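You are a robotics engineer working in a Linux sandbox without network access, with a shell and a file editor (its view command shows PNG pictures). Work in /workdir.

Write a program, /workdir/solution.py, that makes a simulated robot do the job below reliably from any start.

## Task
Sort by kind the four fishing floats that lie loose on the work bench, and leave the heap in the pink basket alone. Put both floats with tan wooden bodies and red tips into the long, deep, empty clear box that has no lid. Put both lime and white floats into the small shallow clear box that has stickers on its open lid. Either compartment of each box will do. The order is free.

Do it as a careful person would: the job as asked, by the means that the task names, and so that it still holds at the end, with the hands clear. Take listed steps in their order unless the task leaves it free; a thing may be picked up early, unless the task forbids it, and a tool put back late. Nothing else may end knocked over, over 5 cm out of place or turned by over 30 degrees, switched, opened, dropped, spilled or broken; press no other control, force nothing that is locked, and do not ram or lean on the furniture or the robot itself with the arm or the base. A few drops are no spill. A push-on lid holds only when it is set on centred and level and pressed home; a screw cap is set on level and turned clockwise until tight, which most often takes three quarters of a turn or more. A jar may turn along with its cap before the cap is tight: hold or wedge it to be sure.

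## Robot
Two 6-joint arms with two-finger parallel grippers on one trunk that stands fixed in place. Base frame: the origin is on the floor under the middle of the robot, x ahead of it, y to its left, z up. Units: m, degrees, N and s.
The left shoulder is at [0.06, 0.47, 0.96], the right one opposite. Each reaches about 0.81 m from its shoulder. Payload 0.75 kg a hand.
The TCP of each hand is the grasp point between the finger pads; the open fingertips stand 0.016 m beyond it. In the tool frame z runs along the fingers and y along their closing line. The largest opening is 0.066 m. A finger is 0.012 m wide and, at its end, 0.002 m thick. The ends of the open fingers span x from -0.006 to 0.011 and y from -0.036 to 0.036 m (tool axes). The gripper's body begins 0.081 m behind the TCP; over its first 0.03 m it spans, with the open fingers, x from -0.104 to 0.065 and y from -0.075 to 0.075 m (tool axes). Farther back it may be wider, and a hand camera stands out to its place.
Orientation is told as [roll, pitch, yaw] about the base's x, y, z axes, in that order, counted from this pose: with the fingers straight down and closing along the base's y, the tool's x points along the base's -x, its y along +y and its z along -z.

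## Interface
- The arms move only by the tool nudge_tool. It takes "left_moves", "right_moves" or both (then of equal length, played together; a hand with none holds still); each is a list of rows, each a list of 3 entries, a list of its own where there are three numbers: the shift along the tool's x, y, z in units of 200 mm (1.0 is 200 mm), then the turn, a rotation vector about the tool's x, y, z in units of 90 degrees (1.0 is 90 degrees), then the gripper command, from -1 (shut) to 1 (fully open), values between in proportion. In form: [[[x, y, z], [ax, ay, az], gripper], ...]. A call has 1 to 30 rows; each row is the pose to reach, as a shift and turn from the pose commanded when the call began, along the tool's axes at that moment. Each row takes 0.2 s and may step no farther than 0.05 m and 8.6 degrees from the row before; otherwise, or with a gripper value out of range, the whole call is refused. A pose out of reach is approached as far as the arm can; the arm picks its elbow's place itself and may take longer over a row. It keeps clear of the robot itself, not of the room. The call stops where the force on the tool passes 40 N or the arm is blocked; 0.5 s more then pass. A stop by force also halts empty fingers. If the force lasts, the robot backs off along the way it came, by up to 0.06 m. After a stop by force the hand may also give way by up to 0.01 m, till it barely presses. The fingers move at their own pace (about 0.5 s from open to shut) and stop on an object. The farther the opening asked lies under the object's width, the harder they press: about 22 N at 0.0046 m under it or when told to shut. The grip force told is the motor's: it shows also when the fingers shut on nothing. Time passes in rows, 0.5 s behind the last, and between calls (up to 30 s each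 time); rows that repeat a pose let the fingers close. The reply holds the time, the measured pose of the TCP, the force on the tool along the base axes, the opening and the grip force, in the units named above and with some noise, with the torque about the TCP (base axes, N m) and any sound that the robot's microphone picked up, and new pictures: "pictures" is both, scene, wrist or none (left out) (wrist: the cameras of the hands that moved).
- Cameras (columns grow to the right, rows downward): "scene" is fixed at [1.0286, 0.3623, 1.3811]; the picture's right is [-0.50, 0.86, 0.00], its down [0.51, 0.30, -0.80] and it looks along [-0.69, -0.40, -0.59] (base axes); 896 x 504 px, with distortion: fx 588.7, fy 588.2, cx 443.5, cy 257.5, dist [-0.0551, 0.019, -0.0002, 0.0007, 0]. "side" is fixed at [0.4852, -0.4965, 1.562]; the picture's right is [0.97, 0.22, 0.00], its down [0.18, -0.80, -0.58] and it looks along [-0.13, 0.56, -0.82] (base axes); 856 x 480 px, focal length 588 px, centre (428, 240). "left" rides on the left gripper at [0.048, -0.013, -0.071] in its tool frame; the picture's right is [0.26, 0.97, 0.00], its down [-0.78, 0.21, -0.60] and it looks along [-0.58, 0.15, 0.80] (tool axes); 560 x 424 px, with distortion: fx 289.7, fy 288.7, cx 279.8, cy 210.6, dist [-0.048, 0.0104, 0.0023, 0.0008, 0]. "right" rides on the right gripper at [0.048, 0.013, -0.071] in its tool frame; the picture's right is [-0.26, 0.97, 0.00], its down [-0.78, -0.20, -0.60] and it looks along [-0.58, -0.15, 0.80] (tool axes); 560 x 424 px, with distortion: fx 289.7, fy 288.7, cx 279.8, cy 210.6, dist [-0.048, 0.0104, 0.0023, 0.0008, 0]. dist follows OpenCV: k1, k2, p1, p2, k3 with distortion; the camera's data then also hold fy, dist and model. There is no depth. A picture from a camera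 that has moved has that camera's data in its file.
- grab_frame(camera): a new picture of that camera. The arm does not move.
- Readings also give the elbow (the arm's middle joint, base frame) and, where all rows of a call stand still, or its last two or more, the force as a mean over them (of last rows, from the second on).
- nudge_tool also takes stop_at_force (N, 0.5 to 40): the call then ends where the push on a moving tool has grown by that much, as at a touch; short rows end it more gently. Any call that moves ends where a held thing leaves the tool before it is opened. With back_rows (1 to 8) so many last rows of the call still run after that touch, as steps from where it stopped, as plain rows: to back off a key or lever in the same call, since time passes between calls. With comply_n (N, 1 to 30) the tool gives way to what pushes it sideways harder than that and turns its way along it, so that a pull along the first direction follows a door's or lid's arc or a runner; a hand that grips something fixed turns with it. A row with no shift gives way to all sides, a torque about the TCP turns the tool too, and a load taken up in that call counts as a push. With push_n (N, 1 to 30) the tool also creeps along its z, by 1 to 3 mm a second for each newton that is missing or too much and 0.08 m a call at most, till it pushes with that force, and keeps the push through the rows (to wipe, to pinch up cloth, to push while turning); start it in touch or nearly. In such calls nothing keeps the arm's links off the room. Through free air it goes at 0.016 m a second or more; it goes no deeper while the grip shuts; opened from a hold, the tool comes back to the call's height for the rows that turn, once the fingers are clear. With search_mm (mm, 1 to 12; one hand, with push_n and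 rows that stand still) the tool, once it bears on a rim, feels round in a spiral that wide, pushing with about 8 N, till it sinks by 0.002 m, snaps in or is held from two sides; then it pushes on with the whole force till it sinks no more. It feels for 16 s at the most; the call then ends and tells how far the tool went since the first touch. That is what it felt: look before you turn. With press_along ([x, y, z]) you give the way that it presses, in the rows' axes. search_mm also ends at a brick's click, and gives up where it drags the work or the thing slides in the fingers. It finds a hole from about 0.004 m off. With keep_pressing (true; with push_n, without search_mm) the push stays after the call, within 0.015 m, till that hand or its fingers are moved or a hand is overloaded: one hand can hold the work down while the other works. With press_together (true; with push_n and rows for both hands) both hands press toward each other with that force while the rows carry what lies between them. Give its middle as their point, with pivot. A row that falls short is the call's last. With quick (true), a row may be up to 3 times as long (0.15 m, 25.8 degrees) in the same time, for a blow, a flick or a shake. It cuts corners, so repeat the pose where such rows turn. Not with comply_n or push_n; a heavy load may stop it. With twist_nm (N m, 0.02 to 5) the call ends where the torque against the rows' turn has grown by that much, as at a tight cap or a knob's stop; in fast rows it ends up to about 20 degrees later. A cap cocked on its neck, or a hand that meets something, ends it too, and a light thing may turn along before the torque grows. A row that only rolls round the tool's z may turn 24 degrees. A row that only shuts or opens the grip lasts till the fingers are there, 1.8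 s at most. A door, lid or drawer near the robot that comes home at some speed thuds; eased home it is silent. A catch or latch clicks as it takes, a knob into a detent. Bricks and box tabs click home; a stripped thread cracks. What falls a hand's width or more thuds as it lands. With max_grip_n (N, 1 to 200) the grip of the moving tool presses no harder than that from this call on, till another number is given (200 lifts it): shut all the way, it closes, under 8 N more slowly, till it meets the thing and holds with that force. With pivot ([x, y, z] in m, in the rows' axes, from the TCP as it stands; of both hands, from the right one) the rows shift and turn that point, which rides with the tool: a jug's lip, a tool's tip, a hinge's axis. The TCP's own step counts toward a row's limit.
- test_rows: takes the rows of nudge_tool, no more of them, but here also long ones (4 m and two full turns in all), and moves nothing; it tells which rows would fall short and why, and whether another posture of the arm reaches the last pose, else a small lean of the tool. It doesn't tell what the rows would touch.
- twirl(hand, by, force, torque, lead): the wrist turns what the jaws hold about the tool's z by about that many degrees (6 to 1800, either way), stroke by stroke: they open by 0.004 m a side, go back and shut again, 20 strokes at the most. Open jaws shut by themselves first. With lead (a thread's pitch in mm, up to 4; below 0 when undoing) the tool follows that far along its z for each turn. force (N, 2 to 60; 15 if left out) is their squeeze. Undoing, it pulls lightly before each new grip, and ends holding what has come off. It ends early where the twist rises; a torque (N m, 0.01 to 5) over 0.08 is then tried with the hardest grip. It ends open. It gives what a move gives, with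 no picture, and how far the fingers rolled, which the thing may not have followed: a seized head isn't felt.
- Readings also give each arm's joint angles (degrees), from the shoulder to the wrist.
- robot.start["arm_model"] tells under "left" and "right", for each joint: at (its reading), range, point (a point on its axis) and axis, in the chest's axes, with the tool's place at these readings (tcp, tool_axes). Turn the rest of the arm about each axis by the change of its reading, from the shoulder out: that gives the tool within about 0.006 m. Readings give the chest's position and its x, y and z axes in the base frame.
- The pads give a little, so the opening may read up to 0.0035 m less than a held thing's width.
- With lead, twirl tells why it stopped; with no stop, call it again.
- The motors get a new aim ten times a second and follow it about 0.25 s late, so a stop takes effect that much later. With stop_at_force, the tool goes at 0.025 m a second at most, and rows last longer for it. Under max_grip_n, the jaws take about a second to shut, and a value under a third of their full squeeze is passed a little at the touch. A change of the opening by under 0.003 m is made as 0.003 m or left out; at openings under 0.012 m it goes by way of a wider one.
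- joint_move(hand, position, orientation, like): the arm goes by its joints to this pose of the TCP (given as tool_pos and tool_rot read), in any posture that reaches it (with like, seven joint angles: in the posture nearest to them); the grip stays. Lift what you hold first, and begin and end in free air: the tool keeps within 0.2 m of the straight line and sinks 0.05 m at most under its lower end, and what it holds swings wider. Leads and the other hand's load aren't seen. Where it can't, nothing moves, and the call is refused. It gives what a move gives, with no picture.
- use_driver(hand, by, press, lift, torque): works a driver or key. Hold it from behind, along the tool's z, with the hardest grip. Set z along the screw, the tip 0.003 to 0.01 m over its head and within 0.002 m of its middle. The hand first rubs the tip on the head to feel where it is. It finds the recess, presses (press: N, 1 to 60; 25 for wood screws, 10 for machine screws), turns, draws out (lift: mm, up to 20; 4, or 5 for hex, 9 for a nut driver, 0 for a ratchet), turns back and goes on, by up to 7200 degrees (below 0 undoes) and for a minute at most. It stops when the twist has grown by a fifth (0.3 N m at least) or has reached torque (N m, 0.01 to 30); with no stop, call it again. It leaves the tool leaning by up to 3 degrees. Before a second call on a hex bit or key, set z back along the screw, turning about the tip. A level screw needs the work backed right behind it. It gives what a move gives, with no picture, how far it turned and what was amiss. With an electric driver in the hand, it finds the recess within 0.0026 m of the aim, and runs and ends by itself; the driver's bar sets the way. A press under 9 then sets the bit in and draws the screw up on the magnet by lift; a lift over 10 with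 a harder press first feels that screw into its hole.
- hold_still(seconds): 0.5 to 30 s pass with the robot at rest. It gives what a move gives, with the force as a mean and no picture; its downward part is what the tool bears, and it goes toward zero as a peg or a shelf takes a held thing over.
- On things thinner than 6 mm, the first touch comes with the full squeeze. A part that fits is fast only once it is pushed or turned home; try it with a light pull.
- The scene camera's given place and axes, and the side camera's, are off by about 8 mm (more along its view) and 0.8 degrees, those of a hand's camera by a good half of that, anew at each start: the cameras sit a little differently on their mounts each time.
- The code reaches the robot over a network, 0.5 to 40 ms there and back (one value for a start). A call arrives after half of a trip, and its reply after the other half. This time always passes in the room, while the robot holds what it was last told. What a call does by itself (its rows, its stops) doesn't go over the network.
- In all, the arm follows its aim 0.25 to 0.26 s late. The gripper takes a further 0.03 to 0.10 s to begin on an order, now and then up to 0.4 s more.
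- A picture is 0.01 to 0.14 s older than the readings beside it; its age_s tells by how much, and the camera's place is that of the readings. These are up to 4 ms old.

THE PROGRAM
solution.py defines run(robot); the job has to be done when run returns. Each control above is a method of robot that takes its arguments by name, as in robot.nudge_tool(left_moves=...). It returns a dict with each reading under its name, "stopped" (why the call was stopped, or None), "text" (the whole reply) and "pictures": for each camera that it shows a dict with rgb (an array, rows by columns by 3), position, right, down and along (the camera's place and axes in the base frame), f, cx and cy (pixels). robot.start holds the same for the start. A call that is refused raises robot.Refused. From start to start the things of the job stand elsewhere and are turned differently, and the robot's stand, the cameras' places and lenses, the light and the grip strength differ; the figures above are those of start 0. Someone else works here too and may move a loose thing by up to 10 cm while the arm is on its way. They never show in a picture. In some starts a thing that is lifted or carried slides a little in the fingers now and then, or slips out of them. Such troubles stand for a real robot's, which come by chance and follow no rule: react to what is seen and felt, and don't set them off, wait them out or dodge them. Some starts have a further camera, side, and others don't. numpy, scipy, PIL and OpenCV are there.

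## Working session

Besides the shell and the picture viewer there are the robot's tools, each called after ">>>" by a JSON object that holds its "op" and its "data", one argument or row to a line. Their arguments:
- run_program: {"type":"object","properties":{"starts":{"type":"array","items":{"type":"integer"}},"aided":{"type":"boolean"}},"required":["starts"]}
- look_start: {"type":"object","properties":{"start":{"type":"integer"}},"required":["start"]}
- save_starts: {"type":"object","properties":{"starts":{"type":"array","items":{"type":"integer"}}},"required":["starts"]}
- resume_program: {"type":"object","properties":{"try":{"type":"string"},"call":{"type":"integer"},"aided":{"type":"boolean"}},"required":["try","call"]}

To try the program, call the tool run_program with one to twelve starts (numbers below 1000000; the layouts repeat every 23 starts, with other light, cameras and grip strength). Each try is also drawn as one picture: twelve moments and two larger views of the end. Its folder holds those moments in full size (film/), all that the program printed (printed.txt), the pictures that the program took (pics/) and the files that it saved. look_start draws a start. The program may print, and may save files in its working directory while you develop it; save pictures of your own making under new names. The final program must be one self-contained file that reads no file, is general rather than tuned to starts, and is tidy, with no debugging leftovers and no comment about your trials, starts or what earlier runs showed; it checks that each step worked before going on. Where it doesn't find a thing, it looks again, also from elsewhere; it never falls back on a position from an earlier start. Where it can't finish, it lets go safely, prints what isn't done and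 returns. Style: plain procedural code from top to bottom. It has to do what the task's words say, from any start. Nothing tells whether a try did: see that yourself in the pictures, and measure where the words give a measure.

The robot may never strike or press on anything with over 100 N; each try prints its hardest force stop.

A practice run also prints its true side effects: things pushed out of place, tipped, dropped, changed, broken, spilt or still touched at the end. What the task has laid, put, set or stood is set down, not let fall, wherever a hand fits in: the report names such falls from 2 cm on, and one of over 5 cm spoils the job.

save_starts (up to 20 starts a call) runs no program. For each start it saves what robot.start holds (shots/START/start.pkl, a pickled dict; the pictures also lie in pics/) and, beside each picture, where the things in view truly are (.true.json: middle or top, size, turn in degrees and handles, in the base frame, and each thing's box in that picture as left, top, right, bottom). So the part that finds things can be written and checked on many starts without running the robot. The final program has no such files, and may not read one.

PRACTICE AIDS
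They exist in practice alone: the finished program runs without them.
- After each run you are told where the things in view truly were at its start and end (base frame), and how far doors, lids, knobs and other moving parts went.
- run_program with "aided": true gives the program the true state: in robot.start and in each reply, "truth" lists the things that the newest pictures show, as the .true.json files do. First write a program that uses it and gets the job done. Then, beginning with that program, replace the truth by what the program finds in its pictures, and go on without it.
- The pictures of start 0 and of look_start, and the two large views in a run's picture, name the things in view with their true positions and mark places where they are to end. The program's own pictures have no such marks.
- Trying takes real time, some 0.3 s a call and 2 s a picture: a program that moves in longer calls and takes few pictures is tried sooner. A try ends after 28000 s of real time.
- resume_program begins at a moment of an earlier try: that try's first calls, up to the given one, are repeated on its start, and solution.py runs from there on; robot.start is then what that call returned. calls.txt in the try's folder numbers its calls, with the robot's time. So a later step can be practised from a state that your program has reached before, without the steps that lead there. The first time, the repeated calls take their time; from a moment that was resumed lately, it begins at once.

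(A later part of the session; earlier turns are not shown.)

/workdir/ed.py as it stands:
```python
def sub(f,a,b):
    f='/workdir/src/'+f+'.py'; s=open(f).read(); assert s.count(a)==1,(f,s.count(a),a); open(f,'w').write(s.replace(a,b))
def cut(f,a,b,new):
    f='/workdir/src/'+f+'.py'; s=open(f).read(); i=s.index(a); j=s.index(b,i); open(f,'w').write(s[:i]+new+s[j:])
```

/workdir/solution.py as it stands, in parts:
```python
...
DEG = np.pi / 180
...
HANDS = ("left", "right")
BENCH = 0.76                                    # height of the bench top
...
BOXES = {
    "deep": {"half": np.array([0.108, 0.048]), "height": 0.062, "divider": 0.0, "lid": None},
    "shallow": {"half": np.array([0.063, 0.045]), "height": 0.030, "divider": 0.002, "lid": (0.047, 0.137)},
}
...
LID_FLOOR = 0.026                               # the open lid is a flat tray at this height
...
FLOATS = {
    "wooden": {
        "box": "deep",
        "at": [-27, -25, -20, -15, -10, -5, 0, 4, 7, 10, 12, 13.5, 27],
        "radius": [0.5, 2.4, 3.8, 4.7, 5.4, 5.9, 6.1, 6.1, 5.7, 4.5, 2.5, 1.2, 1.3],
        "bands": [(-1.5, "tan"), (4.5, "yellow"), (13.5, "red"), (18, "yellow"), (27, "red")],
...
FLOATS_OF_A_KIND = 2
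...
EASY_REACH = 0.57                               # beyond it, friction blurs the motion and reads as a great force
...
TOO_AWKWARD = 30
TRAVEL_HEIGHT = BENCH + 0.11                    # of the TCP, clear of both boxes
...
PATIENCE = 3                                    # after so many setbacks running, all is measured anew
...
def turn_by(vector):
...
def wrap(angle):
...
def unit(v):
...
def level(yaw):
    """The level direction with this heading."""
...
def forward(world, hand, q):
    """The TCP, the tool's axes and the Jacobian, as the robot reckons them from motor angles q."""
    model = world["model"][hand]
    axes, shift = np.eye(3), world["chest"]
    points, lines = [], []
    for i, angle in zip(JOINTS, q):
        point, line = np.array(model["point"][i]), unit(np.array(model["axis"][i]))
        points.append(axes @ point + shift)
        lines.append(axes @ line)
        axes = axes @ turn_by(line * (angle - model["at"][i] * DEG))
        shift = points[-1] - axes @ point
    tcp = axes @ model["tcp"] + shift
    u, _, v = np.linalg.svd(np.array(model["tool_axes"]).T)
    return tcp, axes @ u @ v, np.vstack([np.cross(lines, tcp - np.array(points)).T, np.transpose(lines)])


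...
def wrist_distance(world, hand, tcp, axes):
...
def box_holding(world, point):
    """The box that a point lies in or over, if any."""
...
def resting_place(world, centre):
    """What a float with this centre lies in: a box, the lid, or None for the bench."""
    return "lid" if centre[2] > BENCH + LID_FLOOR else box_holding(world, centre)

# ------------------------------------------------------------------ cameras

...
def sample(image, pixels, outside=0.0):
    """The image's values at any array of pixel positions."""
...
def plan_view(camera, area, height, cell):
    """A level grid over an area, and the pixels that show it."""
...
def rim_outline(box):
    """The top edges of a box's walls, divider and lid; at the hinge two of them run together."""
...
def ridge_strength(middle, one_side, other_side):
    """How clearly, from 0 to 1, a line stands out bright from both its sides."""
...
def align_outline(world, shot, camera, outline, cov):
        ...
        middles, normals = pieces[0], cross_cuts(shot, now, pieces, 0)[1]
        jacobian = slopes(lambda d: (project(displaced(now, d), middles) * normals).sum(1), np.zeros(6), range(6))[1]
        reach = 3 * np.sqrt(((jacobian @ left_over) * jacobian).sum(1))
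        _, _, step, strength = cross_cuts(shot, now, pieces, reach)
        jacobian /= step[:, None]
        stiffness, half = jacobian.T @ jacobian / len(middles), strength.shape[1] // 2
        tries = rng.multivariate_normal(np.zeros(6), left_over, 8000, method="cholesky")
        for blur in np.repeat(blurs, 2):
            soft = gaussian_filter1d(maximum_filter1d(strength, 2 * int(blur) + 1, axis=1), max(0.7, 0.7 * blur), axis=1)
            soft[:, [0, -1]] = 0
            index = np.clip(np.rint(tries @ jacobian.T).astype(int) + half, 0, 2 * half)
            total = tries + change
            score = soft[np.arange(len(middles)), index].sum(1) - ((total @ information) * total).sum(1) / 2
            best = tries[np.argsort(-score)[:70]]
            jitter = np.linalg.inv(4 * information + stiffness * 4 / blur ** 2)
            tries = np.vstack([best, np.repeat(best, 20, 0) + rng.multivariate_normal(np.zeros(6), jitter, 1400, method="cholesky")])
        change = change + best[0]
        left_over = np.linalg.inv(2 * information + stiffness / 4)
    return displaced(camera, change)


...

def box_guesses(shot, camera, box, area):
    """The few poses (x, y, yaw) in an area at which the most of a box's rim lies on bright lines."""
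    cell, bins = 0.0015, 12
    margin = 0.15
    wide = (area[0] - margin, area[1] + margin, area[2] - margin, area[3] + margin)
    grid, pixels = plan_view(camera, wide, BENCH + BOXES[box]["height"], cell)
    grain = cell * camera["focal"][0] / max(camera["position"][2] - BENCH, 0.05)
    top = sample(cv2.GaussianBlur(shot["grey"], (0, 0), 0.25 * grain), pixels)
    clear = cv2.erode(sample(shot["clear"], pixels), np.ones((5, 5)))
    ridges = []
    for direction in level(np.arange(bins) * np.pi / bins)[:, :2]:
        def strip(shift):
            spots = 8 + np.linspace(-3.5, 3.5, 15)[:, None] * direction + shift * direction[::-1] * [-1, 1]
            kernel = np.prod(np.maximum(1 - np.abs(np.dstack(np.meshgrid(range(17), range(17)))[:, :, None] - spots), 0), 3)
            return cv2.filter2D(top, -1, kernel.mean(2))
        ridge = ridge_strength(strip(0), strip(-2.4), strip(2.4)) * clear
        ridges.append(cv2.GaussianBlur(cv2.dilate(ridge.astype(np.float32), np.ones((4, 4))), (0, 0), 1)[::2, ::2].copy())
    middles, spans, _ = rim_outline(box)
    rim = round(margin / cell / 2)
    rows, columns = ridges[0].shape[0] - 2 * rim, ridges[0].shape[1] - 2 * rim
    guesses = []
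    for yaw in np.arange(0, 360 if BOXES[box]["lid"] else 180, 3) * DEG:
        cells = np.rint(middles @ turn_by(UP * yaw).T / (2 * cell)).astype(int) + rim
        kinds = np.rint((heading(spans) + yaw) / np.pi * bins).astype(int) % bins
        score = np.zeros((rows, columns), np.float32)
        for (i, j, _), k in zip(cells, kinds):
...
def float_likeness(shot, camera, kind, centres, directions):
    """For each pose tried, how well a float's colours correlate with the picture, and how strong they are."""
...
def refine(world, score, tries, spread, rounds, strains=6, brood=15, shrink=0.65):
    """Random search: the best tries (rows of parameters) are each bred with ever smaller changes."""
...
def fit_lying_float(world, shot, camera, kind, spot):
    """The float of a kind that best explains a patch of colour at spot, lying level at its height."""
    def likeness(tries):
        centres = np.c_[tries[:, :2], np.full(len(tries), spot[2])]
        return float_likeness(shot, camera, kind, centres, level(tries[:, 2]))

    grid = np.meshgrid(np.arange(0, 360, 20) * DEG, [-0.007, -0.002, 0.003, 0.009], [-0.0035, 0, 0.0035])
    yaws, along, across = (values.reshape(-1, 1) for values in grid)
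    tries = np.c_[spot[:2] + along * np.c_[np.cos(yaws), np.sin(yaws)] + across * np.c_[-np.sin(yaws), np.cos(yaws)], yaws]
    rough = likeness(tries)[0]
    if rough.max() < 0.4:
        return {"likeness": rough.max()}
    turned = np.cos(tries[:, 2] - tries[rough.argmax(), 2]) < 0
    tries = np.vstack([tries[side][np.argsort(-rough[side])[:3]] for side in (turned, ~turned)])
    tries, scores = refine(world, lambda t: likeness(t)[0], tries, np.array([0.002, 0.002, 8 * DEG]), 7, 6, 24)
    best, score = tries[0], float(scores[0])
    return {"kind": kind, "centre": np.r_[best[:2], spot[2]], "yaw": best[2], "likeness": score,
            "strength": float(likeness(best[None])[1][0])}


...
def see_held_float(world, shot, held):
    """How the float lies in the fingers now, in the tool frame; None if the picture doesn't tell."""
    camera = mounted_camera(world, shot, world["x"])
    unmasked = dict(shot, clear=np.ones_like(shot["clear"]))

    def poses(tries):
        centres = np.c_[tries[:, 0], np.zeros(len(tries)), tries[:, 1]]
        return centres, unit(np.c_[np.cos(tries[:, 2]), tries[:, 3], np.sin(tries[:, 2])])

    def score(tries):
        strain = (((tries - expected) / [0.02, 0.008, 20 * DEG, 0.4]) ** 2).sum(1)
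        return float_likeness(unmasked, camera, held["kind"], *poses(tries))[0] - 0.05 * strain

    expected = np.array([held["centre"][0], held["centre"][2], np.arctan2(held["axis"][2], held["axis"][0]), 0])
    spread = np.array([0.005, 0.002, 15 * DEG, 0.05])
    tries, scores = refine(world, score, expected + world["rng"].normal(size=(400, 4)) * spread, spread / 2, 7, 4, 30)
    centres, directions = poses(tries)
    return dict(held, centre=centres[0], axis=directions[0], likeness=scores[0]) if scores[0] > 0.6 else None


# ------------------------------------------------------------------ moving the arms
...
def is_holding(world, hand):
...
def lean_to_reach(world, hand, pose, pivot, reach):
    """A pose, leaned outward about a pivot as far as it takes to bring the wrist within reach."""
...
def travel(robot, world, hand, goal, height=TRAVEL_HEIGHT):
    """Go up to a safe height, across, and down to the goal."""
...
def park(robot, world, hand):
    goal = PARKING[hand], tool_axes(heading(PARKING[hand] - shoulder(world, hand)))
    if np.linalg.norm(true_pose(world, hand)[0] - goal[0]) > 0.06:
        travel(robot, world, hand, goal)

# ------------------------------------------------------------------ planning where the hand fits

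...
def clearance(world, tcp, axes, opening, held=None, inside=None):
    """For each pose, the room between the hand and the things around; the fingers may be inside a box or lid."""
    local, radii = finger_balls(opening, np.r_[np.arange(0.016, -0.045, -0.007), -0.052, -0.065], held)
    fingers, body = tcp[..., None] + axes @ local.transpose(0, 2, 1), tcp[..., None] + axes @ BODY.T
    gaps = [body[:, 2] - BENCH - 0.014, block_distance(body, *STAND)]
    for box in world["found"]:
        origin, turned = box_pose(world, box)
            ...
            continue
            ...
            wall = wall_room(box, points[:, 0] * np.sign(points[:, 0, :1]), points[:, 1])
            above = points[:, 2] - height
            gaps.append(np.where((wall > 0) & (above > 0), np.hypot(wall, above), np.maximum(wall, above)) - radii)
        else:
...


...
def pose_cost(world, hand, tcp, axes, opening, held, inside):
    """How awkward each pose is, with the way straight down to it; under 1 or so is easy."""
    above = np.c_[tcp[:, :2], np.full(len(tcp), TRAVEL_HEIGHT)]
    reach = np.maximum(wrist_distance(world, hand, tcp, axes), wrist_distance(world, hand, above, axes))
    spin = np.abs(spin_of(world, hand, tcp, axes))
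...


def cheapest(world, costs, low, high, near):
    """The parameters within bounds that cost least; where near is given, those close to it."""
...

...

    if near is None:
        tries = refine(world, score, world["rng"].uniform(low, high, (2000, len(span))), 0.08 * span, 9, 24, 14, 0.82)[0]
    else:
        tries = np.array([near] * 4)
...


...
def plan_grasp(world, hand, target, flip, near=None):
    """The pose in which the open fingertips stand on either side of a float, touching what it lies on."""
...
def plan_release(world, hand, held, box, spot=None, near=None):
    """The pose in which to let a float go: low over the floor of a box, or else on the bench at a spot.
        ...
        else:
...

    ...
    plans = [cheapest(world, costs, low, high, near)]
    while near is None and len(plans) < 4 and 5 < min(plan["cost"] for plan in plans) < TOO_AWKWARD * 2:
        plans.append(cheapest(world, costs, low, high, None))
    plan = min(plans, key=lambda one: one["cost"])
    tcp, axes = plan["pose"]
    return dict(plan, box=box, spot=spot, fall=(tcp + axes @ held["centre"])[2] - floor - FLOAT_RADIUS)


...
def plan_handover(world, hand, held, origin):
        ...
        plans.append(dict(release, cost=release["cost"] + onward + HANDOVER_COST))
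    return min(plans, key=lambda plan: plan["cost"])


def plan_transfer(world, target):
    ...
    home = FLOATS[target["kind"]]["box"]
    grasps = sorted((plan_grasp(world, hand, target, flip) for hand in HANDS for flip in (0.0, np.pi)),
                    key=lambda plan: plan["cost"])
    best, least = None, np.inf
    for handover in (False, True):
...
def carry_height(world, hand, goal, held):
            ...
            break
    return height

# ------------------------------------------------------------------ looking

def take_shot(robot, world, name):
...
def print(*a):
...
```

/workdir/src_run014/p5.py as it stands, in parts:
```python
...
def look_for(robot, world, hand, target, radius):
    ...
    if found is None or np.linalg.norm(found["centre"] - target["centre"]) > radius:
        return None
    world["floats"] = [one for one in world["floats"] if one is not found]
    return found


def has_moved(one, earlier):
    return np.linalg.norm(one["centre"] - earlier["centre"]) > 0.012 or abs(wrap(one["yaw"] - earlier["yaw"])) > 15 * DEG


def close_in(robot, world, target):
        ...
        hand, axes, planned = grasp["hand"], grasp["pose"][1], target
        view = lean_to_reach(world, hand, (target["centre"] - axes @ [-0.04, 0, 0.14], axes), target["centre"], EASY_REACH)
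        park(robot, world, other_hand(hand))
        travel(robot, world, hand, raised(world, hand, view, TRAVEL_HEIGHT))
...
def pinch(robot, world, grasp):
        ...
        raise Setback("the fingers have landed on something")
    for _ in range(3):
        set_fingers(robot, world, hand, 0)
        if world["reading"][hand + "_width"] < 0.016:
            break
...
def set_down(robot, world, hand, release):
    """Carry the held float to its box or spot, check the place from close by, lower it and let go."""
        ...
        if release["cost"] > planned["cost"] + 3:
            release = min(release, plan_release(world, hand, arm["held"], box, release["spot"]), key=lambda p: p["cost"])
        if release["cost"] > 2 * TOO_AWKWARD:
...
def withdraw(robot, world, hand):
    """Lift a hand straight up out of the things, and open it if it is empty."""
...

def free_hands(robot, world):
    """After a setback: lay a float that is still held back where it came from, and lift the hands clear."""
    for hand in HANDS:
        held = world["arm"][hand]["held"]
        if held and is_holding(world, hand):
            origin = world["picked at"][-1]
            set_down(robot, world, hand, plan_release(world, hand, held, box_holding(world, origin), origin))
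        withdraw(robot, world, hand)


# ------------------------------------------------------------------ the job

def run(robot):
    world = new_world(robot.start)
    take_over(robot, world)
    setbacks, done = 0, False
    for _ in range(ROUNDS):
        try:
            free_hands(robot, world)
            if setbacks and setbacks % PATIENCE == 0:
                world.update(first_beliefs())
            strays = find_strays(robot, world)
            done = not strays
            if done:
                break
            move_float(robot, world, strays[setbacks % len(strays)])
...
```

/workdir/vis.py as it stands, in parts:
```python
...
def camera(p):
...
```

```bash
cd /workdir && sed -n 1,45p runs/014_start39/trace.txt | cut -c1-220; ls runs | tail -20
```

```text
[  0   0.0]    TRUTH wooden float [0.643, 0.247, 0.766] 99.0 4
[  0   0.0]    TRUTH deep sorting box [0.603, 0.077, 0.791] -138.0 0
[  0   0.0]    TRUTH wooden float [0.48, 0.163, 0.766] -112.0 4
[  0   0.0]    TRUTH large lime float [0.37, 0.023, 0.767] -101.0 4
[  0   0.0]    TRUTH labelled sorting box [0.467, -0.167, 0.775] -100.0 0
[  0   0.0]    TRUTH large lime float [0.315, -0.04, 0.767] -153.0 4
[  3   4.5] drive left n11 at [ 331.  421. 1001.] err [1. 1. 1.] dq [-0.2 -0.1 -0.1  0.  -0.1 -0.2] F [12.8, -4.6, 5.3] w 0.0659 (0.0s)
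[  4   8.5] drive right n16 at [ 310. -400.  999.] err [ 0.4 -0.4 -0.8] dq [-0.2  0.2  0.   0.1 -0.1 -0.2] F [12.5, 4.0, 3.6] w 0.0659 (0.0s)
[  5   8.5] search_box scene deep 62/62 0.97 [602.  79.  42.] (1.3s)
[  5   8.5] absorb_box deep NEW [604.5  78.7  41.9] play [-0.  0. -0. -0. -0. -0.] (0.0s)
[  5   8.5] search_box scene shallow 65/65 1.02 [ 462. -167. -101.] (1.5s)
[  5   8.5] absorb_box shallow NEW [ 458.4 -171.1 -100.2] play [ 0.   0.   0.2 -0.1  0.1 -0. ] (0.0s)
[  6  15.3] drive left n15 at [483. 166. 983.] err [-0.9  2.2 -2.4] dq [-0.1 -0.5  1.2 -0.2 -0.7 -0.2] F [-21.2, 16.4, -7.3] w 0.0659 (0.0s)
[  8  18.9]    TRUTH swivel box [0.932, 0.06, 0.777] -132.0 0
[  8  18.9] drive left n14 at [565. 198. 943.] err [-1.9 -0.2 -1.2] dq [ 0.2 -0.1  0.4 -0.3  0.   0.3] F [-24.3, 12.4, -4.3] w 0.0659 (0.0s)
[ 11  25.7] drive left n27 at [483.  71. 915.] err [-0.7  1.3 -1.2] dq [ 0.  -0.   0.2 -0.1  0.2  0.2] F [-11.3, 11.8, -1.4] w 0.0659 (0.0s)
[ 12  25.7] calibrate_mount True [ 1.4 -2.2 -6.4  0.1 -0.1 -0.2] (0.1s)
[ 12  25.7] match_known_box left deep 57/57 x24 0.90 (0.1s)
[ 12  25.7] absorb_box deep [607.6  76.4  42.1] play [-0. -0. -0. -0. -0. -0.] (0.0s)
[ 12  25.7] match_known_box left deep 48/54 x20 0.71 (0.1s)
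[ 12  25.7] absorb_box deep [607.3  77.4  41.9] play [-0.1  0.   0.4 -0.  -0.   0. ] (0.0s)
[ 12  25.7] match_known_box left deep 51/51 x16 0.74 (0.1s)
[ 12  25.7] absorb_box deep [607.4  78.5  41.7] play [-0.3 -0.3  0.3  0.  -0.1 -0.1] (0.0s)
[ 12  25.7] calibrate left [ 0.2 -0.1 -0.1 -1.1 -2.  -3.6 -6.  -1.6  0.3  1.2 -2.5 -6.5 -0.   0.1 -0.3] (0.7s)
[ 13  30.9] drive left n20 at [ 331.  419. 1002.] err [ 1.2 -0.9  1.6] dq [ 0.2 -0.1 -0.2 -0.  -0.1  0.2] F [13.5, -4.4, 2.1] w 0.0659 (0.0s)
[ 14  33.5] drive right n9 at [ 348. -254.  990.] err [-1.2 -0.9 -0.2] dq [ 0.1 -0.3  0.4 -0.1 -0.1 -0. ] F [-10.0, -8.4, -4.7] w 0.0659 (0.0s)
[ 16  37.1] drive right n14 at [ 364. -147.  958.] err [ 0.5 -0.2 -1.5] dq [-0.1  0.1  0.1 -0.  -0.2 -0.1] F [-10.4, -11.2, -3.6] w 0.0659 (0.0s)
[ 19  44.0] drive right n27 at [ 456. -269.  931.] err [0.5 0.6 1.2] dq [ 0.1 -0.2  0.1 -0.2 -0.4  0.4] F [-8.0, -3.2, 2.0] w 0.0659 (0.1s)
[ 20  44.0] calibrate_mount True [-1.9 -2.4  8.4 -0.1  0.1  0.1] (0.1s)
[ 20  44.0] match_known_box right shallow 56/57 x21 0.84 (0.1s)
[ 20  44.0] absorb_box shallow [ 460.9 -164.7 -100.4] play [-0.  -0.1 -0.   0.   0.  -0. ] (0.0s)
[ 20  44.0] match_known_box right shallow 58/65 x24 0.99 (0.1s)
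[ 20  44.0] absorb_box shallow [ 461.8 -168.1  -99.9] play [ 0.2  0.1  0.5  0.  -0.1  0. ] (0.0s)
[ 20  44.0] match_known_box right shallow 55/65 x20 0.95 (0.1s)
[ 20  44.0] search_box right shallow 65/65 1.04 [ 462. -166.  -99.] (0.8s)
[ 20  44.0] absorb_box shallow NEW [ 465.7 -169.   -99.2] play [-0.   0.   0.3 -0.1 -0.3  0. ] (0.0s)
[ 20  44.0] calibrate right [-1.1  0.4  0.1  3.1  1.7 -1.  -0.9 -3.5  1.8 -1.5 -2.2  8.8  0.  -0.3  0.1] (1.6s)
[ 21  49.0] drive right n15 at [ 312. -401.  998.] err [ 2.  -1.3 -2. ] dq [-0.4  0.4  0.  -0.  -0.4 -0.5] F [12.0, 4.5, 0.3] w 0.0659 (0.0s)
[ 22  49.0] match_known_box scene deep 62/62 x24 0.96 (0.1s)
[ 22  49.0] search_box scene deep 62/62 0.96 [606.  78.  42.] (0.7s)
[ 22  49.0] absorb_box deep [607.7  79.5  42. ] play [ 0.   0.  -0.1  0.  -0.1 -0. ] (0.0s)
[ 22  49.0] match_known_box scene shallow 65/65 x30 1.02 (0.1s)
[ 22  49.0] search_box scene shallow 65/65 1.02 [ 464. -168. -100.] (0.8s)
[ 22  49.0] absorb_box shallow [ 466.6 -168.3  -99.6] play [ 0.1  0.1 -0.  -0.  -0.   0. ] (0.0s)
[ 22  49.0] see_floats scene wooden [646.5 246.1 766.4] 99 L0.89 S0.6 | wooden [481.7 164.2 766.4] 247 L0.85 S0.5 | lime [369.9  26.8 766.4] 258 L0.86 S0.6 | lime [318.  -37.5 766.4] 207 L0.84 S0.6 (1.3s)
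012_start20
012_start24
012_start26
012_start27
012_start28
012_start29
012_start31
012_start43
013_start20
013_start23
013_start25
013_start34
013_start35
013_start36
014_start20
014_start34
014_start37
014_start38
014_start39
014_start43
```

```bash
cd /workdir && python - <<'EOF'
from ed import *
sub('p1', """    return None



def is_over_lid""", """    return None


def is_over_lid""")
sub('p1', """    return "lid" if centre[2] > BENCH + LID_FLOOR else box_holding(world, centre)
""", """    return "lid" if centre[2] > BENCH + LID_FLOOR else box_holding(world, centre)

""")
sub('p1', """        point, line = np.array(model["point"][i]), unit(np.array(model["axis"][i]))
        points.append(axes @ point + shift)
        lines.append(axes @ line)
        axes = axes @ turn_by(line * (angle - model["at"][i] * DEG))""",
"""        point, axle = np.array(model["point"][i]), unit(np.array(model["axis"][i]))
        points.append(axes @ point + shift)
        axles.append(axes @ axle)
        axes = axes @ turn_by(axle * (angle - model["at"][i] * DEG))""")
sub('p1', "    points, lines = [], []\n", "    points, axles = [], []\n")
sub('p1', "np.vstack([np.cross(lines, tcp - np.array(points)).T, np.transpose(lines)])", "np.vstack([np.cross(axles, tcp - np.array(points)).T, np.transpose(axles)])")

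sub('p2', """            soft = gaussian_filter1d(maximum_filter1d(strength, 2 * int(blur) + 1, axis=1), max(0.7, 0.7 * blur), axis=1)
""", """            soft = gaussian_filter1d(maximum_filter1d(strength, 2 * int(blur) + 1), max(0.7, 0.7 * blur))
""")
sub('p2', """            tries = np.vstack([best, np.repeat(best, 20, 0) + rng.multivariate_normal(np.zeros(6), jitter, 1400, method="cholesky")])
""", """            young = np.repeat(best, 20, 0) + rng.multivariate_normal(np.zeros(6), jitter, 1400, method="cholesky")
            tries = np.vstack([best, young])
""")
cut('p2', "def box_guesses(", "    middles, spans, _ = rim_outline(box)", '''def strip_means(image, direction, shift):
    """The image's mean along a short strip through each pixel, or shifted to one side of it."""
    spots = 8 + np.linspace(-3.5, 3.5, 15)[:, None] * direction + shift * direction[::-1] * [-1, 1]
    cells = np.dstack(np.meshgrid(range(17), range(17)))
    kernel = np.prod(np.maximum(1 - np.abs(cells[:, :, None] - spots), 0), 3).mean(2)
    return cv2.filter2D(image, -1, kernel)


def box_guesses(shot, camera, box, area):
    """The few poses (x, y, yaw) in an area at which the most of a box's rim lies on bright lines."""
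    cell, bins, margin = 0.0015, 12, 0.15
    wide = (area[0] - margin, area[1] + margin, area[2] - margin, area[3] + margin)
    grid, pixels = plan_view(camera, wide, BENCH + BOXES[box]["height"], cell)
    grain = cell * camera["focal"][0] / max(camera["position"][2] - BENCH, 0.05)
    top = sample(cv2.GaussianBlur(shot["grey"], (0, 0), 0.25 * grain), pixels)
    clear = cv2.erode(sample(shot["clear"], pixels), np.ones((5, 5)))
    ridges = []
    for direction in level(np.arange(bins) * np.pi / bins)[:, :2]:
        ridge = ridge_strength(*(strip_means(top, direction, shift) for shift in (0, -2.4, 2.4))) * clear
        ridge = cv2.GaussianBlur(cv2.dilate(ridge.astype(np.float32), np.ones((4, 4))), (0, 0), 1)
        ridges.append(ridge[::2, ::2].copy())
''')
sub('p2', """    yaws, along, across = (values.reshape(-1, 1) for values in grid)
    tries = np.c_[spot[:2] + along * np.c_[np.cos(yaws), np.sin(yaws)] + across * np.c_[-np.sin(yaws), np.cos(yaws)], yaws]
""", """    yaws, along, across = (values.ravel() for values in grid)
    centres = spot + along[:, None] * level(yaws) + across[:, None] * level(yaws + 90 * DEG)
    tries = np.c_[centres[:, :2], yaws]
""")
sub('p2', """        centres = np.c_[tries[:, :2], np.full(len(tries), spot[2])]
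        return float_likeness(shot, camera, kind, centres, level(tries[:, 2]))
""", """        middles = np.c_[tries[:, :2], np.full(len(tries), spot[2])]
        return float_likeness(shot, camera, kind, middles, level(tries[:, 2]))
""")
sub('p2', """likeness=scores[0]) if scores[0] > 0.6 else None
""", """likeness=scores[0]) if scores[0] > 0.6 else None

""")
sub('p3', """        travel(robot, world, hand, goal)
""", """        travel(robot, world, hand, goal)

""")
sub('p4', """            above = points[:, 2] - height
            gaps.append(np.where((wall > 0) & (above > 0), np.hypot(wall, above), np.maximum(wall, above)) - radii)""",
"""            over = points[:, 2] - height
            gaps.append(np.where((wall > 0) & (over > 0), np.hypot(wall, over), np.maximum(wall, over)) - radii)""")
sub('p4', """    above = np.c_[tcp[:, :2], np.full(len(tcp), TRAVEL_HEIGHT)]
    reach = np.maximum(wrist_distance(world, hand, tcp, axes), wrist_distance(world, hand, above, axes))""",
"""    top = np.c_[tcp[:, :2], np.full(len(tcp), TRAVEL_HEIGHT)]
    reach = np.maximum(wrist_distance(world, hand, tcp, axes), wrist_distance(world, hand, top, axes))""")
sub('p4', """        tries = refine(world, score, world["rng"].uniform(low, high, (2000, len(span))), 0.08 * span, 9, 24, 14, 0.82)[0]
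""", """        tries = world["rng"].uniform(low, high, (2000, len(span)))
        tries = refine(world, score, tries, 0.08 * span, 9, 24, 14, 0.82)[0]
""")
sub('p4', """def cheapest(world, costs, low, high, near):""", """def cost_of(plan):
    return plan["cost"]


def cheapest(world, costs, low, high, near):""")
sub('p4', """    plan = min(plans, key=lambda one: one["cost"])
""", """    plan = min(plans, key=cost_of)
""")
sub('p4', """5 < min(plan["cost"] for plan in plans) < TOO_AWKWARD * 2""", """5 < min(map(cost_of, plans)) < 2 * TOO_AWKWARD""")
sub('p4', """    return min(plans, key=lambda plan: plan["cost"])
""", """    return min(plans, key=cost_of)
""")
sub('p4', """    grasps = sorted((plan_grasp(world, hand, target, flip) for hand in HANDS for flip in (0.0, np.pi)),
                    key=lambda plan: plan["cost"])
""", """    grasps = sorted((plan_grasp(world, hand, target, flip) for hand in HANDS for flip in (0.0, np.pi)), key=cost_of)
""")
sub('p4', """            break
    return height
""", """            break
    return height

""")
sub('p5', """    return np.linalg.norm(one["centre"] - earlier["centre"]) > 0.012 or abs(wrap(one["yaw"] - earlier["yaw"])) > 15 * DEG
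""", """    shift, turn = np.linalg.norm(one["centre"] - earlier["centre"]), abs(wrap(one["yaw"] - earlier["yaw"]))
    return shift > 0.012 or turn > 15 * DEG
""")
sub('p5', """        view = lean_to_reach(world, hand, (target["centre"] - axes @ [-0.04, 0, 0.14], axes), target["centre"], EASY_REACH)
""", """        view = target["centre"] - axes @ [-0.04, 0, 0.14], axes
        view = lean_to_reach(world, hand, view, target["centre"], EASY_REACH)
""")
sub('p5', """release["spot"]), key=lambda p: p["cost"])""", """release["spot"]), key=cost_of)""")
cut('p5', "def free_hands(", "# ------------------------------------------------------------------ the job", '''def free_hands(robot, world):
    """After a setback: lay a float that is still held where one has lain before, and lift the hands clear."""
    for hand in HANDS:
        held = world["arm"][hand]["held"]
        if held and is_holding(world, hand):
            plans = [plan_release(world, hand, held, box_holding(world, at), at) for at in world["picked at"][-3:]]
            plans = plans or [plan_release(world, hand, held, FLOATS[held["kind"]]["box"])]
            set_down(robot, world, hand, min(plans, key=cost_of))
        withdraw(robot, world, hand)


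def stand_clear(robot, world):
    """Leave both hands empty and away from the things; gives whether that worked."""
    for _ in range(PATIENCE):
        try:
            free_hands(robot, world)
            for hand in HANDS:
                park(robot, world, hand)
            return True
        except (Setback, robot.Refused) as setback:
            print("setback:", setback)
    return False


''')
s=open('src/p5.py').read()
i=s.index("    for _ in range(3):\n        try:\n            free_hands")
s=s[:i]+'''    if not stand_clear(robot, world):
        print("not done: the hands couldn't be taken clear")
    print("sorted:" if done else "not done, last seen:",
          ", ".join(f"{count} of {FLOATS_OF_A_KIND} {kind} floats in the {FLOATS[kind]['box']} box"
                    for kind, count in world["sorted"].items()))
'''
open('src/p5.py','w').write(s)
EOF
./build.sh final; python lint.py solution.py; tail -50 solution.py; grep -n -B3 "^# ----" solution.py | head -80
python - <<'EOF'
import numpy as np
from scipy.ndimage import gaussian_filter1d, maximum_filter1d
a=np.random.rand(5,30)
print(np.allclose(gaussian_filter1d(maximum_filter1d(a,5),1.2), gaussian_filter1d(maximum_filter1d(a,5,axis=1),1.2,axis=1)))
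EOF
```

```text
blank 893
unused top {'run'}
    """After a setback: lay a float that is still held where one has lain before, and lift the hands clear."""
    for hand in HANDS:
        held = world["arm"][hand]["held"]
        if held and is_holding(world, hand):
            plans = [plan_release(world, hand, held, box_holding(world, at), at) for at in world["picked at"][-3:]]
            plans = plans or [plan_release(world, hand, held, FLOATS[held["kind"]]["box"])]
            set_down(robot, world, hand, min(plans, key=cost_of))
        withdraw(robot, world, hand)


def stand_clear(robot, world):
    """Leave both hands empty and away from the things; gives whether that worked."""
    for _ in range(PATIENCE):
        try:
            free_hands(robot, world)
            for hand in HANDS:
                park(robot, world, hand)
            return True
        except (Setback, robot.Refused) as setback:
            print("setback:", setback)
    return False


# ------------------------------------------------------------------ the job

def run(robot):
    world = new_world(robot.start)
    take_over(robot, world)
    setbacks, done = 0, False
    for _ in range(ROUNDS):
        try:
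            free_hands(robot, world)
            if setbacks and setbacks % PATIENCE == 0:
                world.update(first_beliefs())
            strays = find_strays(robot, world)
            done = not strays
            if done:
                break
            move_float(robot, world, strays[setbacks % len(strays)])
            setbacks = 0
        except (Setback, robot.Refused) as setback:
            print("setback:", setback)
            setbacks += 1
            if setbacks == 3 * PATIENCE:
                break
    if not stand_clear(robot, world):
        print("not done: the hands couldn't be taken clear")
    print("sorted:" if done else "not done, last seen:",
          ", ".join(f"{count} of {FLOATS_OF_A_KIND} {kind} floats in the {FLOATS[kind]['box']} box"
                    for kind, count in world["sorted"].items()))
9-from scipy.ndimage import gaussian_filter1d, maximum_filter, maximum_filter1d
10-from scipy.spatial.transform import Rotation
11-
12:# ------------------------------------------------------------------ the things (metres, radians)
--
47-FLOATS_OF_A_KIND = 2
48-LEAST_LIKENESS = 0.72                           # the correlation at which a patch of colour is taken for a float
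49-
50:# ------------------------------------------------------------------ the robot
--
91-ROUNDS = 24                                     # of looking for a float and moving it
92-PATIENCE = 3                                    # after so many setbacks running, all is measured anew
93-
94:# ------------------------------------------------------------------ the unknowns and how well they are known
--
165-    world["x"], world["cov"] = x, (cov + cov.T) / 2
166-
167-
168:# ------------------------------------------------------------------ geometry and kinematics
--
327-    return "lid" if centre[2] > BENCH + LID_FLOOR else box_holding(world, centre)
328-
329-
330:# ------------------------------------------------------------------ cameras
--
422-    return point[0] - radius, point[0] + radius, point[1] - radius, point[1] + radius
423-
424-
425:# ------------------------------------------------------------------ fitting outlines to pictures
--
557-    return True
558-
559-
560:# ------------------------------------------------------------------ finding the boxes
--
722-    return True
723-
724-
725:# ------------------------------------------------------------------ finding the floats
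--
894-
895-
896-
897:# ------------------------------------------------------------------ moving the arms
--
1060-        travel(robot, world, hand, goal)
1061-
1062-
1063:# ------------------------------------------------------------------ planning where the hand fits
--
1287-    return height
1288-
1289-
1290:# ------------------------------------------------------------------ looking
--
1426-    return sorted((one for one in world["floats"] if not is_home(world, one)), key=lambda one: remoteness(world, one))
1427-
1428-
1429:# ------------------------------------------------------------------ moving one float
--
1615-    return False
1616-
1617-
1618:# ------------------------------------------------------------------ the job
True
```

```bash
cd /workdir && python - <<'EOF'
s=open('src/p2.py').read().rstrip("\n")+"\n\n"
open('src/p2.py','w').write(s)
s=open('src/p3.py').read()
print(repr(s[:30]))
EOF
./build.sh final; python lint.py solution.py; sed -n 888,900p solution.py; python -c "import solution"
```

```text
'\n# ---------------------------'
unused top {'run'}

    expected = np.array([held["centre"][0], held["centre"][2], np.arctan2(held["axis"][2], held["axis"][0]), 0])
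    spread = np.array([0.005, 0.002, 15 * DEG, 0.05])
    tries, scores = refine(world, score, expected + world["rng"].normal(size=(400, 4)) * spread, spread / 2, 7, 4, 30)
    centres, directions = poses(tries)
    return dict(held, centre=centres[0], axis=directions[0], likeness=scores[0]) if scores[0] > 0.6 else None


# ------------------------------------------------------------------ moving the arms

def leads(world, hand, q):
    """By how much the commands must lead the motors, against weight and friction, going backward and forward."""
    tcp, axes, _ = forward(world, hand, q)
```

>>> {"op": "run_program", "data": {
  "starts": [100,101,102,103,104,105,106,107]
}}

```text
start 100: the program ran to its end; ended at 332 s after 167 calls; force stops 0; side effects: none; picture: runs/015_start100/film.png
truly, at the start (base frame, m): wooden float middle [0.656, 0.255, 0.766], turned -52.0 degrees; deep sorting box middle [0.658, 0.12, 0.791], turned -135.0 degrees; wooden float middle [0.527, 0.239, 0.766], turned -121.0 degrees; large lime float middle [0.436, 0.087, 0.767], turned -71.0 degrees; labelled sorting box middle [0.469, -0.132, 0.775], turned 138.0 degrees; large lime float middle [0.364, -0.065, 0.767], turned -107.0 degrees; labelled sorting box lid middle [0.408, -0.2, 0.785], turned to 179.5 degrees (shut 0.0, open 182.0)
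truly, at the end (base frame, m): wooden float middle [0.638, 0.081, 0.769], turned -45.0 degrees; deep sorting box middle [0.658, 0.12, 0.791], turned -135.0 degrees; wooden float middle [0.623, 0.067, 0.769], turned 141.0 degrees; large lime float middle [0.459, -0.103, 0.77], turned -70.0 degrees; labelled sorting box middle [0.469, -0.132, 0.775], turned 138.0 degrees; large lime float middle [0.442, -0.12, 0.77], turned 170.0 degrees; labelled sorting box lid middle [0.408, -0.2, 0.785], turned to 179.5 degrees (shut 0.0, open 182.0); dish cloth middle [0.51, -0.54, 0.801], its own corners [[0.5, -0.374, 0.801], [0.348, -0.542, 0.802], [0.516, -0.697, 0.801], [0.669, -0.53, 0.801]], 100% lying open
truly, parts that move: labelled sorting box lid turns from 0 (shut) to 182 (open) degrees: 179.5 at the start, 179.5 to 179.5 on the way, 179.5 at the end; scale tare button slides from 0 (shut) to 2 (open) mm: -0 at the start, -0 to -0 on the way, -0 at the end; swivel box lid turns from 0 (shut) to 182 (open) degrees: -0 at the start, -0 to -0 on the way, -0 at the end
a lime float is set down in the shallow box
a wooden float is set down in the deep box
a wooden float is set down in the deep box
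a lime float is set down in the shallow box
sorted: 2 of 2 wooden floats in the deep box, 2 of 2 lime floats in the shallow box

start 101: the program ran to its end; ended at 338 s after 173 calls; force stops 0; side effects: none; picture: runs/015_start101/film.png
truly, at the start (base frame, m): wooden float middle [0.568, 0.263, 0.766], turned 54.0 degrees; deep sorting box middle [0.622, 0.085, 0.791], turned -135.0 degrees; wooden float middle [0.561, 0.193, 0.766], turned -45.0 degrees; large lime float middle [0.481, 0.035, 0.767], turned 138.0 degrees; labelled sorting box middle [0.453, -0.094, 0.775], turned 170.0 degrees; large lime float middle [0.316, -0.054, 0.767], turned -78.0 degrees; labelled sorting box lid middle [0.438, -0.184, 0.785], turned to 179.5 degrees (shut 0.0, open 182.0); white jar lid middle [0.654, -0.046, 0.767], turned -135.0 degrees
truly, at the end (base frame, m): wooden float middle [0.598, 0.042, 0.769], turned -43.0 degrees; deep sorting box middle [0.622, 0.085, 0.791], turned -135.0 degrees; wooden float middle [0.58, 0.023, 0.769], turned -42.0 degrees; large lime float middle [0.413, -0.096, 0.77], turned 122.0 degrees; labelled sorting box middle [0.453, -0.093, 0.775], turned 170.0 degrees; large lime float middle [0.423, -0.08, 0.769], turned -162.0 degrees; dish cloth middle [0.474, -0.575, 0.801], its own corners [[0.465, -0.41, 0.801], [0.312, -0.578, 0.802], [0.481, -0.733, 0.801], [0.633, -0.565, 0.801]], 100% lying open; labelled sorting box lid middle [0.438, -0.184, 0.785], turned to 179.5 degrees (shut 0.0, open 182.0)
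truly, parts that move: labelled sorting box lid turns from 0 (shut) to 182 (open) degrees: 179.5 at the start, 179.5 to 179.5 on the way, 179.5 at the end; scale tare button slides from 0 (shut) to 2 (open) mm: -0 at the start, -0 to -0 on the way, -0 at the end; swivel box lid turns from 0 (shut) to 182 (open) degrees: -0 at the start, -0 to -0 on the way, -0 at the end
a lime float is set down in the shallow box
a wooden float is set down in the deep box
a wooden float is set down in the deep box
a lime float is set down in the shallow box
sorted: 2 of 2 wooden floats in the deep box, 2 of 2 lime floats in the shallow box

start 102: the program ran to its end; ended at 405 s after 206 calls; force stops 0; side effects: none; picture: runs/015_start102/film.png
truly, at the start (base frame, m): wooden float middle [0.596, 0.226, 0.766], turned -116.0 degrees; deep sorting box middle [0.658, 0.12, 0.791], turned -135.0 degrees; wooden float middle [0.514, 0.168, 0.766], turned -87.0 degrees; large lime float middle [0.516, 0.061, 0.767], turned -11.0 degrees; labelled sorting box middle [0.545, -0.112, 0.775], turned 14.0 degrees; large lime float middle [0.334, -0.014, 0.767], turned -32.0 degrees; labelled sorting box lid middle [0.523, -0.022, 0.785], turned to 179.5 degrees (shut 0.0, open 182.0); white jar lid middle [0.689, -0.011, 0.767], turned -135.0 degrees
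truly, at the end (base frame, m): wooden float middle [0.646, 0.086, 0.769], turned 136.0 degrees; deep sorting box middle [0.658, 0.12, 0.791], turned -135.0 degrees; wooden float middle [0.624, 0.072, 0.769], turned -43.0 degrees; large lime float middle [0.525, -0.127, 0.77], turned 80.0 degrees; labelled sorting box middle [0.545, -0.112, 0.775], turned 14.0 degrees; large lime float middle [0.511, -0.117, 0.77], turned -131.0 degrees; dish cloth middle [0.509, -0.54, 0.801], its own corners [[0.5, -0.374, 0.801], [0.348, -0.542, 0.802], [0.516, -0.698, 0.801], [0.669, -0.53, 0.801]], 100% lying open
truly, parts that move: labelled sorting box lid turns from 0 (shut) to 182 (open) degrees: 179.5 at the start, 179.5 to 179.5 on the way, 179.5 at the end; scale tare button slides from 0 (shut) to 2 (open) mm: -0 at the start, -0 to -0 on the way, -0 at the end; swivel box lid turns from 0 (shut) to 182 (open) degrees: -0 at the start, -0 to -0 on the way, -0 at the end
a lime float is set down in the shallow box
a wooden float is set down in the deep box
a wooden float is set down in the deep box
a lime float is set down for the other hand
a lime float is set down in the shallow box
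sorted: 2 of 2 wooden floats in the deep box, 2 of 2 lime floats in the shallow box

start 103: the program ran to its end; ended at 321 s after 168 calls; force stops 0; side effects: none; picture: runs/015_start103/film.png
truly, at the start (base frame, m): wooden float middle [0.635, 0.233, 0.766], turned 94.0 degrees; deep sorting box middle [0.622, 0.085, 0.791], turned -135.0 degrees; wooden float middle [0.5, 0.162, 0.766], turned -102.0 degrees; large lime float middle [0.441, 0.085, 0.767], turned -147.0 degrees; labelled sorting box middle [0.51, -0.178, 0.775], turned 89.0 degrees; large lime float middle [0.353, -0.011, 0.767], turned -11.0 degrees; labelled sorting box lid middle [0.418, -0.176, 0.785], turned to 179.5 degrees (shut 0.0, open 182.0); white jar lid middle [0.654, -0.046, 0.767], turned -135.0 degrees
truly, at the end (base frame, m): wooden float middle [0.615, 0.056, 0.769], turned 134.0 degrees; deep sorting box middle [0.622, 0.085, 0.791], turned -135.0 degrees; wooden float middle [0.591, 0.037, 0.769], turned 137.0 degrees; large lime float middle [0.526, -0.152, 0.77], turned -122.0 degrees; labelled sorting box middle [0.51, -0.178, 0.775], turned 89.0 degrees; large lime float middle [0.509, -0.217, 0.77], turned 1.0 degrees; dish cloth middle [0.474, -0.575, 0.801], its own corners [[0.465, -0.41, 0.801], [0.312, -0.577, 0.802], [0.481, -0.733, 0.801], [0.634, -0.565, 0.801]], 100% lying open; labelled sorting box lid middle [0.418, -0.176, 0.785], turned to 179.5 degrees (shut 0.0, open 182.0); test glass middle [0.707, -0.311, 0.822], turned -135.0 degrees
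truly, parts that move: labelled sorting box lid turns from 0 (shut) to 182 (open) degrees: 179.5 at the start, 179.5 to 179.5 on the way, 179.5 at the end; scale tare button slides from 0 (shut) to 2 (open) mm: -0 at the start, -0 to -0 on the way, -0 at the end; swivel box lid turns from 0 (shut) to 182 (open) degrees: -0 at the start, -0 to -0 on the way, -0 at the end
a wooden float is set down in the deep box
a lime float is set down in the shallow box
a wooden float is set down in the deep box
a lime float is set down in the shallow box
sorted: 2 of 2 wooden floats in the deep box, 2 of 2 lime floats in the shallow box

start 104: the program ran to its end; ended at 312 s after 168 calls; force stops 0; side effects: none; picture: runs/015_start104/film.png
truly, at the start (base frame, m): wooden float middle [0.592, 0.21, 0.766], turned -21.0 degrees; deep sorting box middle [0.638, 0.107, 0.791], turned 41.0 degrees; wooden float middle [0.532, 0.195, 0.766], turned 90.0 degrees; large lime float middle [0.368, 0.001, 0.767], turned 43.0 degrees; labelled sorting box middle [0.456, -0.175, 0.775], turned -77.0 degrees; large lime float middle [0.277, -0.011, 0.767], turned -137.0 degrees; labelled sorting box lid middle [0.545, -0.153, 0.785], turned to 179.5 degrees (shut 0.0, open 182.0)
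truly, at the end (base frame, m): wooden float middle [0.602, 0.054, 0.769], turned -39.0 degrees; deep sorting box middle [0.638, 0.107, 0.791], turned 41.0 degrees; wooden float middle [0.616, 0.071, 0.769], turned 117.0 degrees; large lime float middle [0.439, -0.144, 0.77], turned -46.0 degrees; labelled sorting box middle [0.455, -0.175, 0.775], turned -76.0 degrees; large lime float middle [0.469, -0.212, 0.77], turned -167.0 degrees; dish cloth middle [0.474, -0.575, 0.801], its own corners [[0.465, -0.41, 0.801], [0.312, -0.578, 0.802], [0.481, -0.733, 0.801], [0.633, -0.565, 0.801]], 100% lying open; labelled sorting box lid middle [0.544, -0.154, 0.785], turned to 179.5 degrees (shut 0.0, open 182.0)
truly, parts that move: labelled sorting box lid turns from 0 (shut) to 182 (open) degrees: 179.5 at the start, 179.5 to 179.5 on the way, 179.5 at the end; scale tare button slides from 0 (shut) to 2 (open) mm: -0 at the start, -0 to -0 on the way, -0 at the end; swivel box lid turns from 0 (shut) to 182 (open) degrees: -0 at the start, -0 to -0 on the way, -0 at the end
a lime float is set down in the shallow box
a wooden float is set down in the deep box
a lime float is set down in the shallow box
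a wooden float is set down in the deep box
sorted: 2 of 2 wooden floats in the deep box, 2 of 2 lime floats in the shallow box

start 105: the program ran to its end; ended at 331 s after 168 calls; force stops 0; side effects: none; picture: runs/015_start105/film.png
truly, at the start (base frame, m): wooden float middle [0.573, 0.226, 0.766], turned 38.0 degrees; deep sorting box middle [0.622, 0.085, 0.791], turned -135.0 degrees; wooden float middle [0.555, 0.148, 0.766], turned 0.0 degrees; large lime float middle [0.444, 0.048, 0.767], turned 65.0 degrees; labelled sorting box middle [0.543, -0.179, 0.775], turned 1.0 degrees; large lime float middle [0.274, -0.035, 0.767], turned -42.0 degrees; labelled sorting box lid middle [0.542, -0.087, 0.785], turned to 179.5 degrees (shut 0.0, open 182.0)
truly, at the end (base frame, m): wooden float middle [0.593, 0.032, 0.769], turned -43.0 degrees; deep sorting box middle [0.622, 0.085, 0.791], turned -135.0 degrees; wooden float middle [0.611, 0.051, 0.769], turned -57.0 degrees; large lime float middle [0.579, -0.188, 0.77], turned 88.0 degrees; labelled sorting box middle [0.543, -0.179, 0.775], turned 1.0 degrees; large lime float middle [0.514, -0.182, 0.77], turned -146.0 degrees; dish cloth middle [0.474, -0.575, 0.801], its own corners [[0.465, -0.41, 0.801], [0.312, -0.578, 0.802], [0.481, -0.733, 0.801], [0.633, -0.565, 0.801]], 100% lying open; labelled sorting box lid middle [0.542, -0.087, 0.785], turned to 179.5 degrees (shut 0.0, open 182.0); test glass middle [0.707, -0.311, 0.822], turned -135.0 degrees
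truly, parts that move: labelled sorting box lid turns from 0 (shut) to 182 (open) degrees: 179.5 at the start, 179.5 to 179.5 on the way, 179.5 at the end; scale tare button slides from 0 (shut) to 2 (open) mm: -0 at the start, -0 to -0 on the way, -0 at the end; swivel box lid turns from 0 (shut) to 182 (open) degrees: -0 at the start, -0 to -0 on the way, -0 at the end; top right small parts cabinet drawer slides from 0 (shut) to 117 (open) mm: 0 at the start, 0 to 0 on the way, 0 at the end
a lime float is set down in the shallow box
a wooden float is set down in the deep box
a wooden float is set down in the deep box
a lime float is set down in the shallow box
sorted: 2 of 2 wooden floats in the deep box, 2 of 2 lime floats in the shallow box

start 106: the program ran to its end; ended at 339 s after 171 calls; force stops 0; side effects: none; picture: runs/015_start106/film.png
truly, at the start (base frame, m): wooden float middle [0.645, 0.232, 0.766], turned -29.0 degrees; deep sorting box middle [0.622, 0.085, 0.791], turned -135.0 degrees; wooden float middle [0.479, 0.158, 0.766], turned -107.0 degrees; large lime float middle [0.426, 0.064, 0.767], turned 170.0 degrees; labelled sorting box middle [0.537, -0.167, 0.775], turned 0.0 degrees; large lime float middle [0.341, -0.011, 0.767], turned 91.0 degrees; labelled sorting box lid middle [0.537, -0.075, 0.785], turned to 179.5 degrees (shut 0.0, open 182.0)
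truly, at the end (base frame, m): wooden float middle [0.595, 0.046, 0.769], turned -52.0 degrees; deep sorting box middle [0.622, 0.085, 0.791], turned -135.0 degrees; wooden float middle [0.586, 0.037, 0.769], turned -45.0 degrees; large lime float middle [0.512, -0.183, 0.77], turned -17.0 degrees; labelled sorting box middle [0.537, -0.166, 0.775], turned 0.0 degrees; large lime float middle [0.507, -0.155, 0.77], turned -37.0 degrees; dish cloth middle [0.474, -0.575, 0.801], its own corners [[0.465, -0.41, 0.801], [0.312, -0.578, 0.802], [0.481, -0.733, 0.801], [0.633, -0.565, 0.801]], 100% lying open; labelled sorting box lid middle [0.537, -0.074, 0.785], turned to 179.6 degrees (shut 0.0, open 182.0); test glass middle [0.707, -0.311, 0.822], turned -135.0 degrees
truly, parts that move: labelled sorting box lid turns from 0 (shut) to 182 (open) degrees: 179.5 at the start, 179.5 to 179.6 on the way, 179.6 at the end; scale tare button slides from 0 (shut) to 2 (open) mm: -0 at the start, -0 to -0 on the way, -0 at the end; swivel box lid turns from 0 (shut) to 182 (open) degrees: -0 at the start, -0 to -0 on the way, -0 at the end; top right small parts cabinet drawer slides from 0 (shut) to 117 (open) mm: 0 at the start, 0 to 0 on the way, 0 at the end
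a wooden float is set down in the deep box
a lime float is set down in the shallow box
a wooden float is set down in the deep box
a lime float is set down in the shallow box
sorted: 2 of 2 wooden floats in the deep box, 2 of 2 lime floats in the shallow box

start 107: the program ran to its end; ended at 300 s after 169 calls; force stops 0; side effects: none; picture: runs/015_start107/film.png
truly, at the start (base frame, m): wooden float middle [0.325, 0.218, 0.766], turned -94.0 degrees; deep sorting box middle [0.478, 0.169, 0.791], turned -85.0 degrees; wooden float middle [0.328, 0.071, 0.766], turned 55.0 degrees; large lime float middle [0.304, -0.021, 0.767], turned -115.0 degrees; labelled sorting box middle [0.466, -0.172, 0.775], turned 24.0 degrees; large lime float middle [0.341, -0.201, 0.767], turned 84.0 degrees; labelled sorting box lid middle [0.428, -0.089, 0.785], turned to 179.5 degrees (shut 0.0, open 182.0); red jar lid middle [0.6, 0.13, 0.767], turned -90.0 degrees; white jar lid middle [0.595, 0.03, 0.767], turned -90.0 degrees
truly, at the end (base frame, m): wooden float middle [0.479, 0.225, 0.769], turned 8.0 degrees; deep sorting box middle [0.478, 0.169, 0.791], turned -85.0 degrees; wooden float middle [0.482, 0.116, 0.769], turned -176.0 degrees; large lime float middle [0.495, -0.154, 0.77], turned -117.0 degrees; labelled sorting box middle [0.466, -0.173, 0.775], turned 25.0 degrees; large lime float middle [0.448, -0.197, 0.77], turned 53.0 degrees; mobile phone middle [0.586, 0.344, 0.764], turned -84.0 degrees; white bottle cap middle [0.64, 0.45, 0.766], turned -90.0 degrees; labelled sorting box lid middle [0.428, -0.089, 0.785], turned to 179.6 degrees (shut 0.0, open 182.0); swivel box lid middle [0.716, 0.302, 0.8],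 turned to -0.0 degrees (shut 0.0, open 182.0)
truly, parts that move: labelled sorting box lid turns from 0 (shut) to 182 (open) degrees: 179.5 at the start, 179.5 to 179.6 on the way, 179.6 at the end; swivel box lid turns from 0 (shut) to 182 (open) degrees: -0 at the start, -0 to -0 on the way, -0 at the end; pliers handle turns from 0 (shut) to 28 (open) degrees: 0 at the start, 0 to 0 on the way, 0 at the end; scale tare button slides from 0 (shut) to 2 (open) mm: -0 at the start, -0 to -0 on the way, -0 at the end
a wooden float is set down in the deep box
a lime float is set down in the shallow box
a wooden float is set down in the deep box
a lime float is set down in the shallow box
sorted: 2 of 2 wooden floats in the deep box, 2 of 2 lime floats in the shallow box
```

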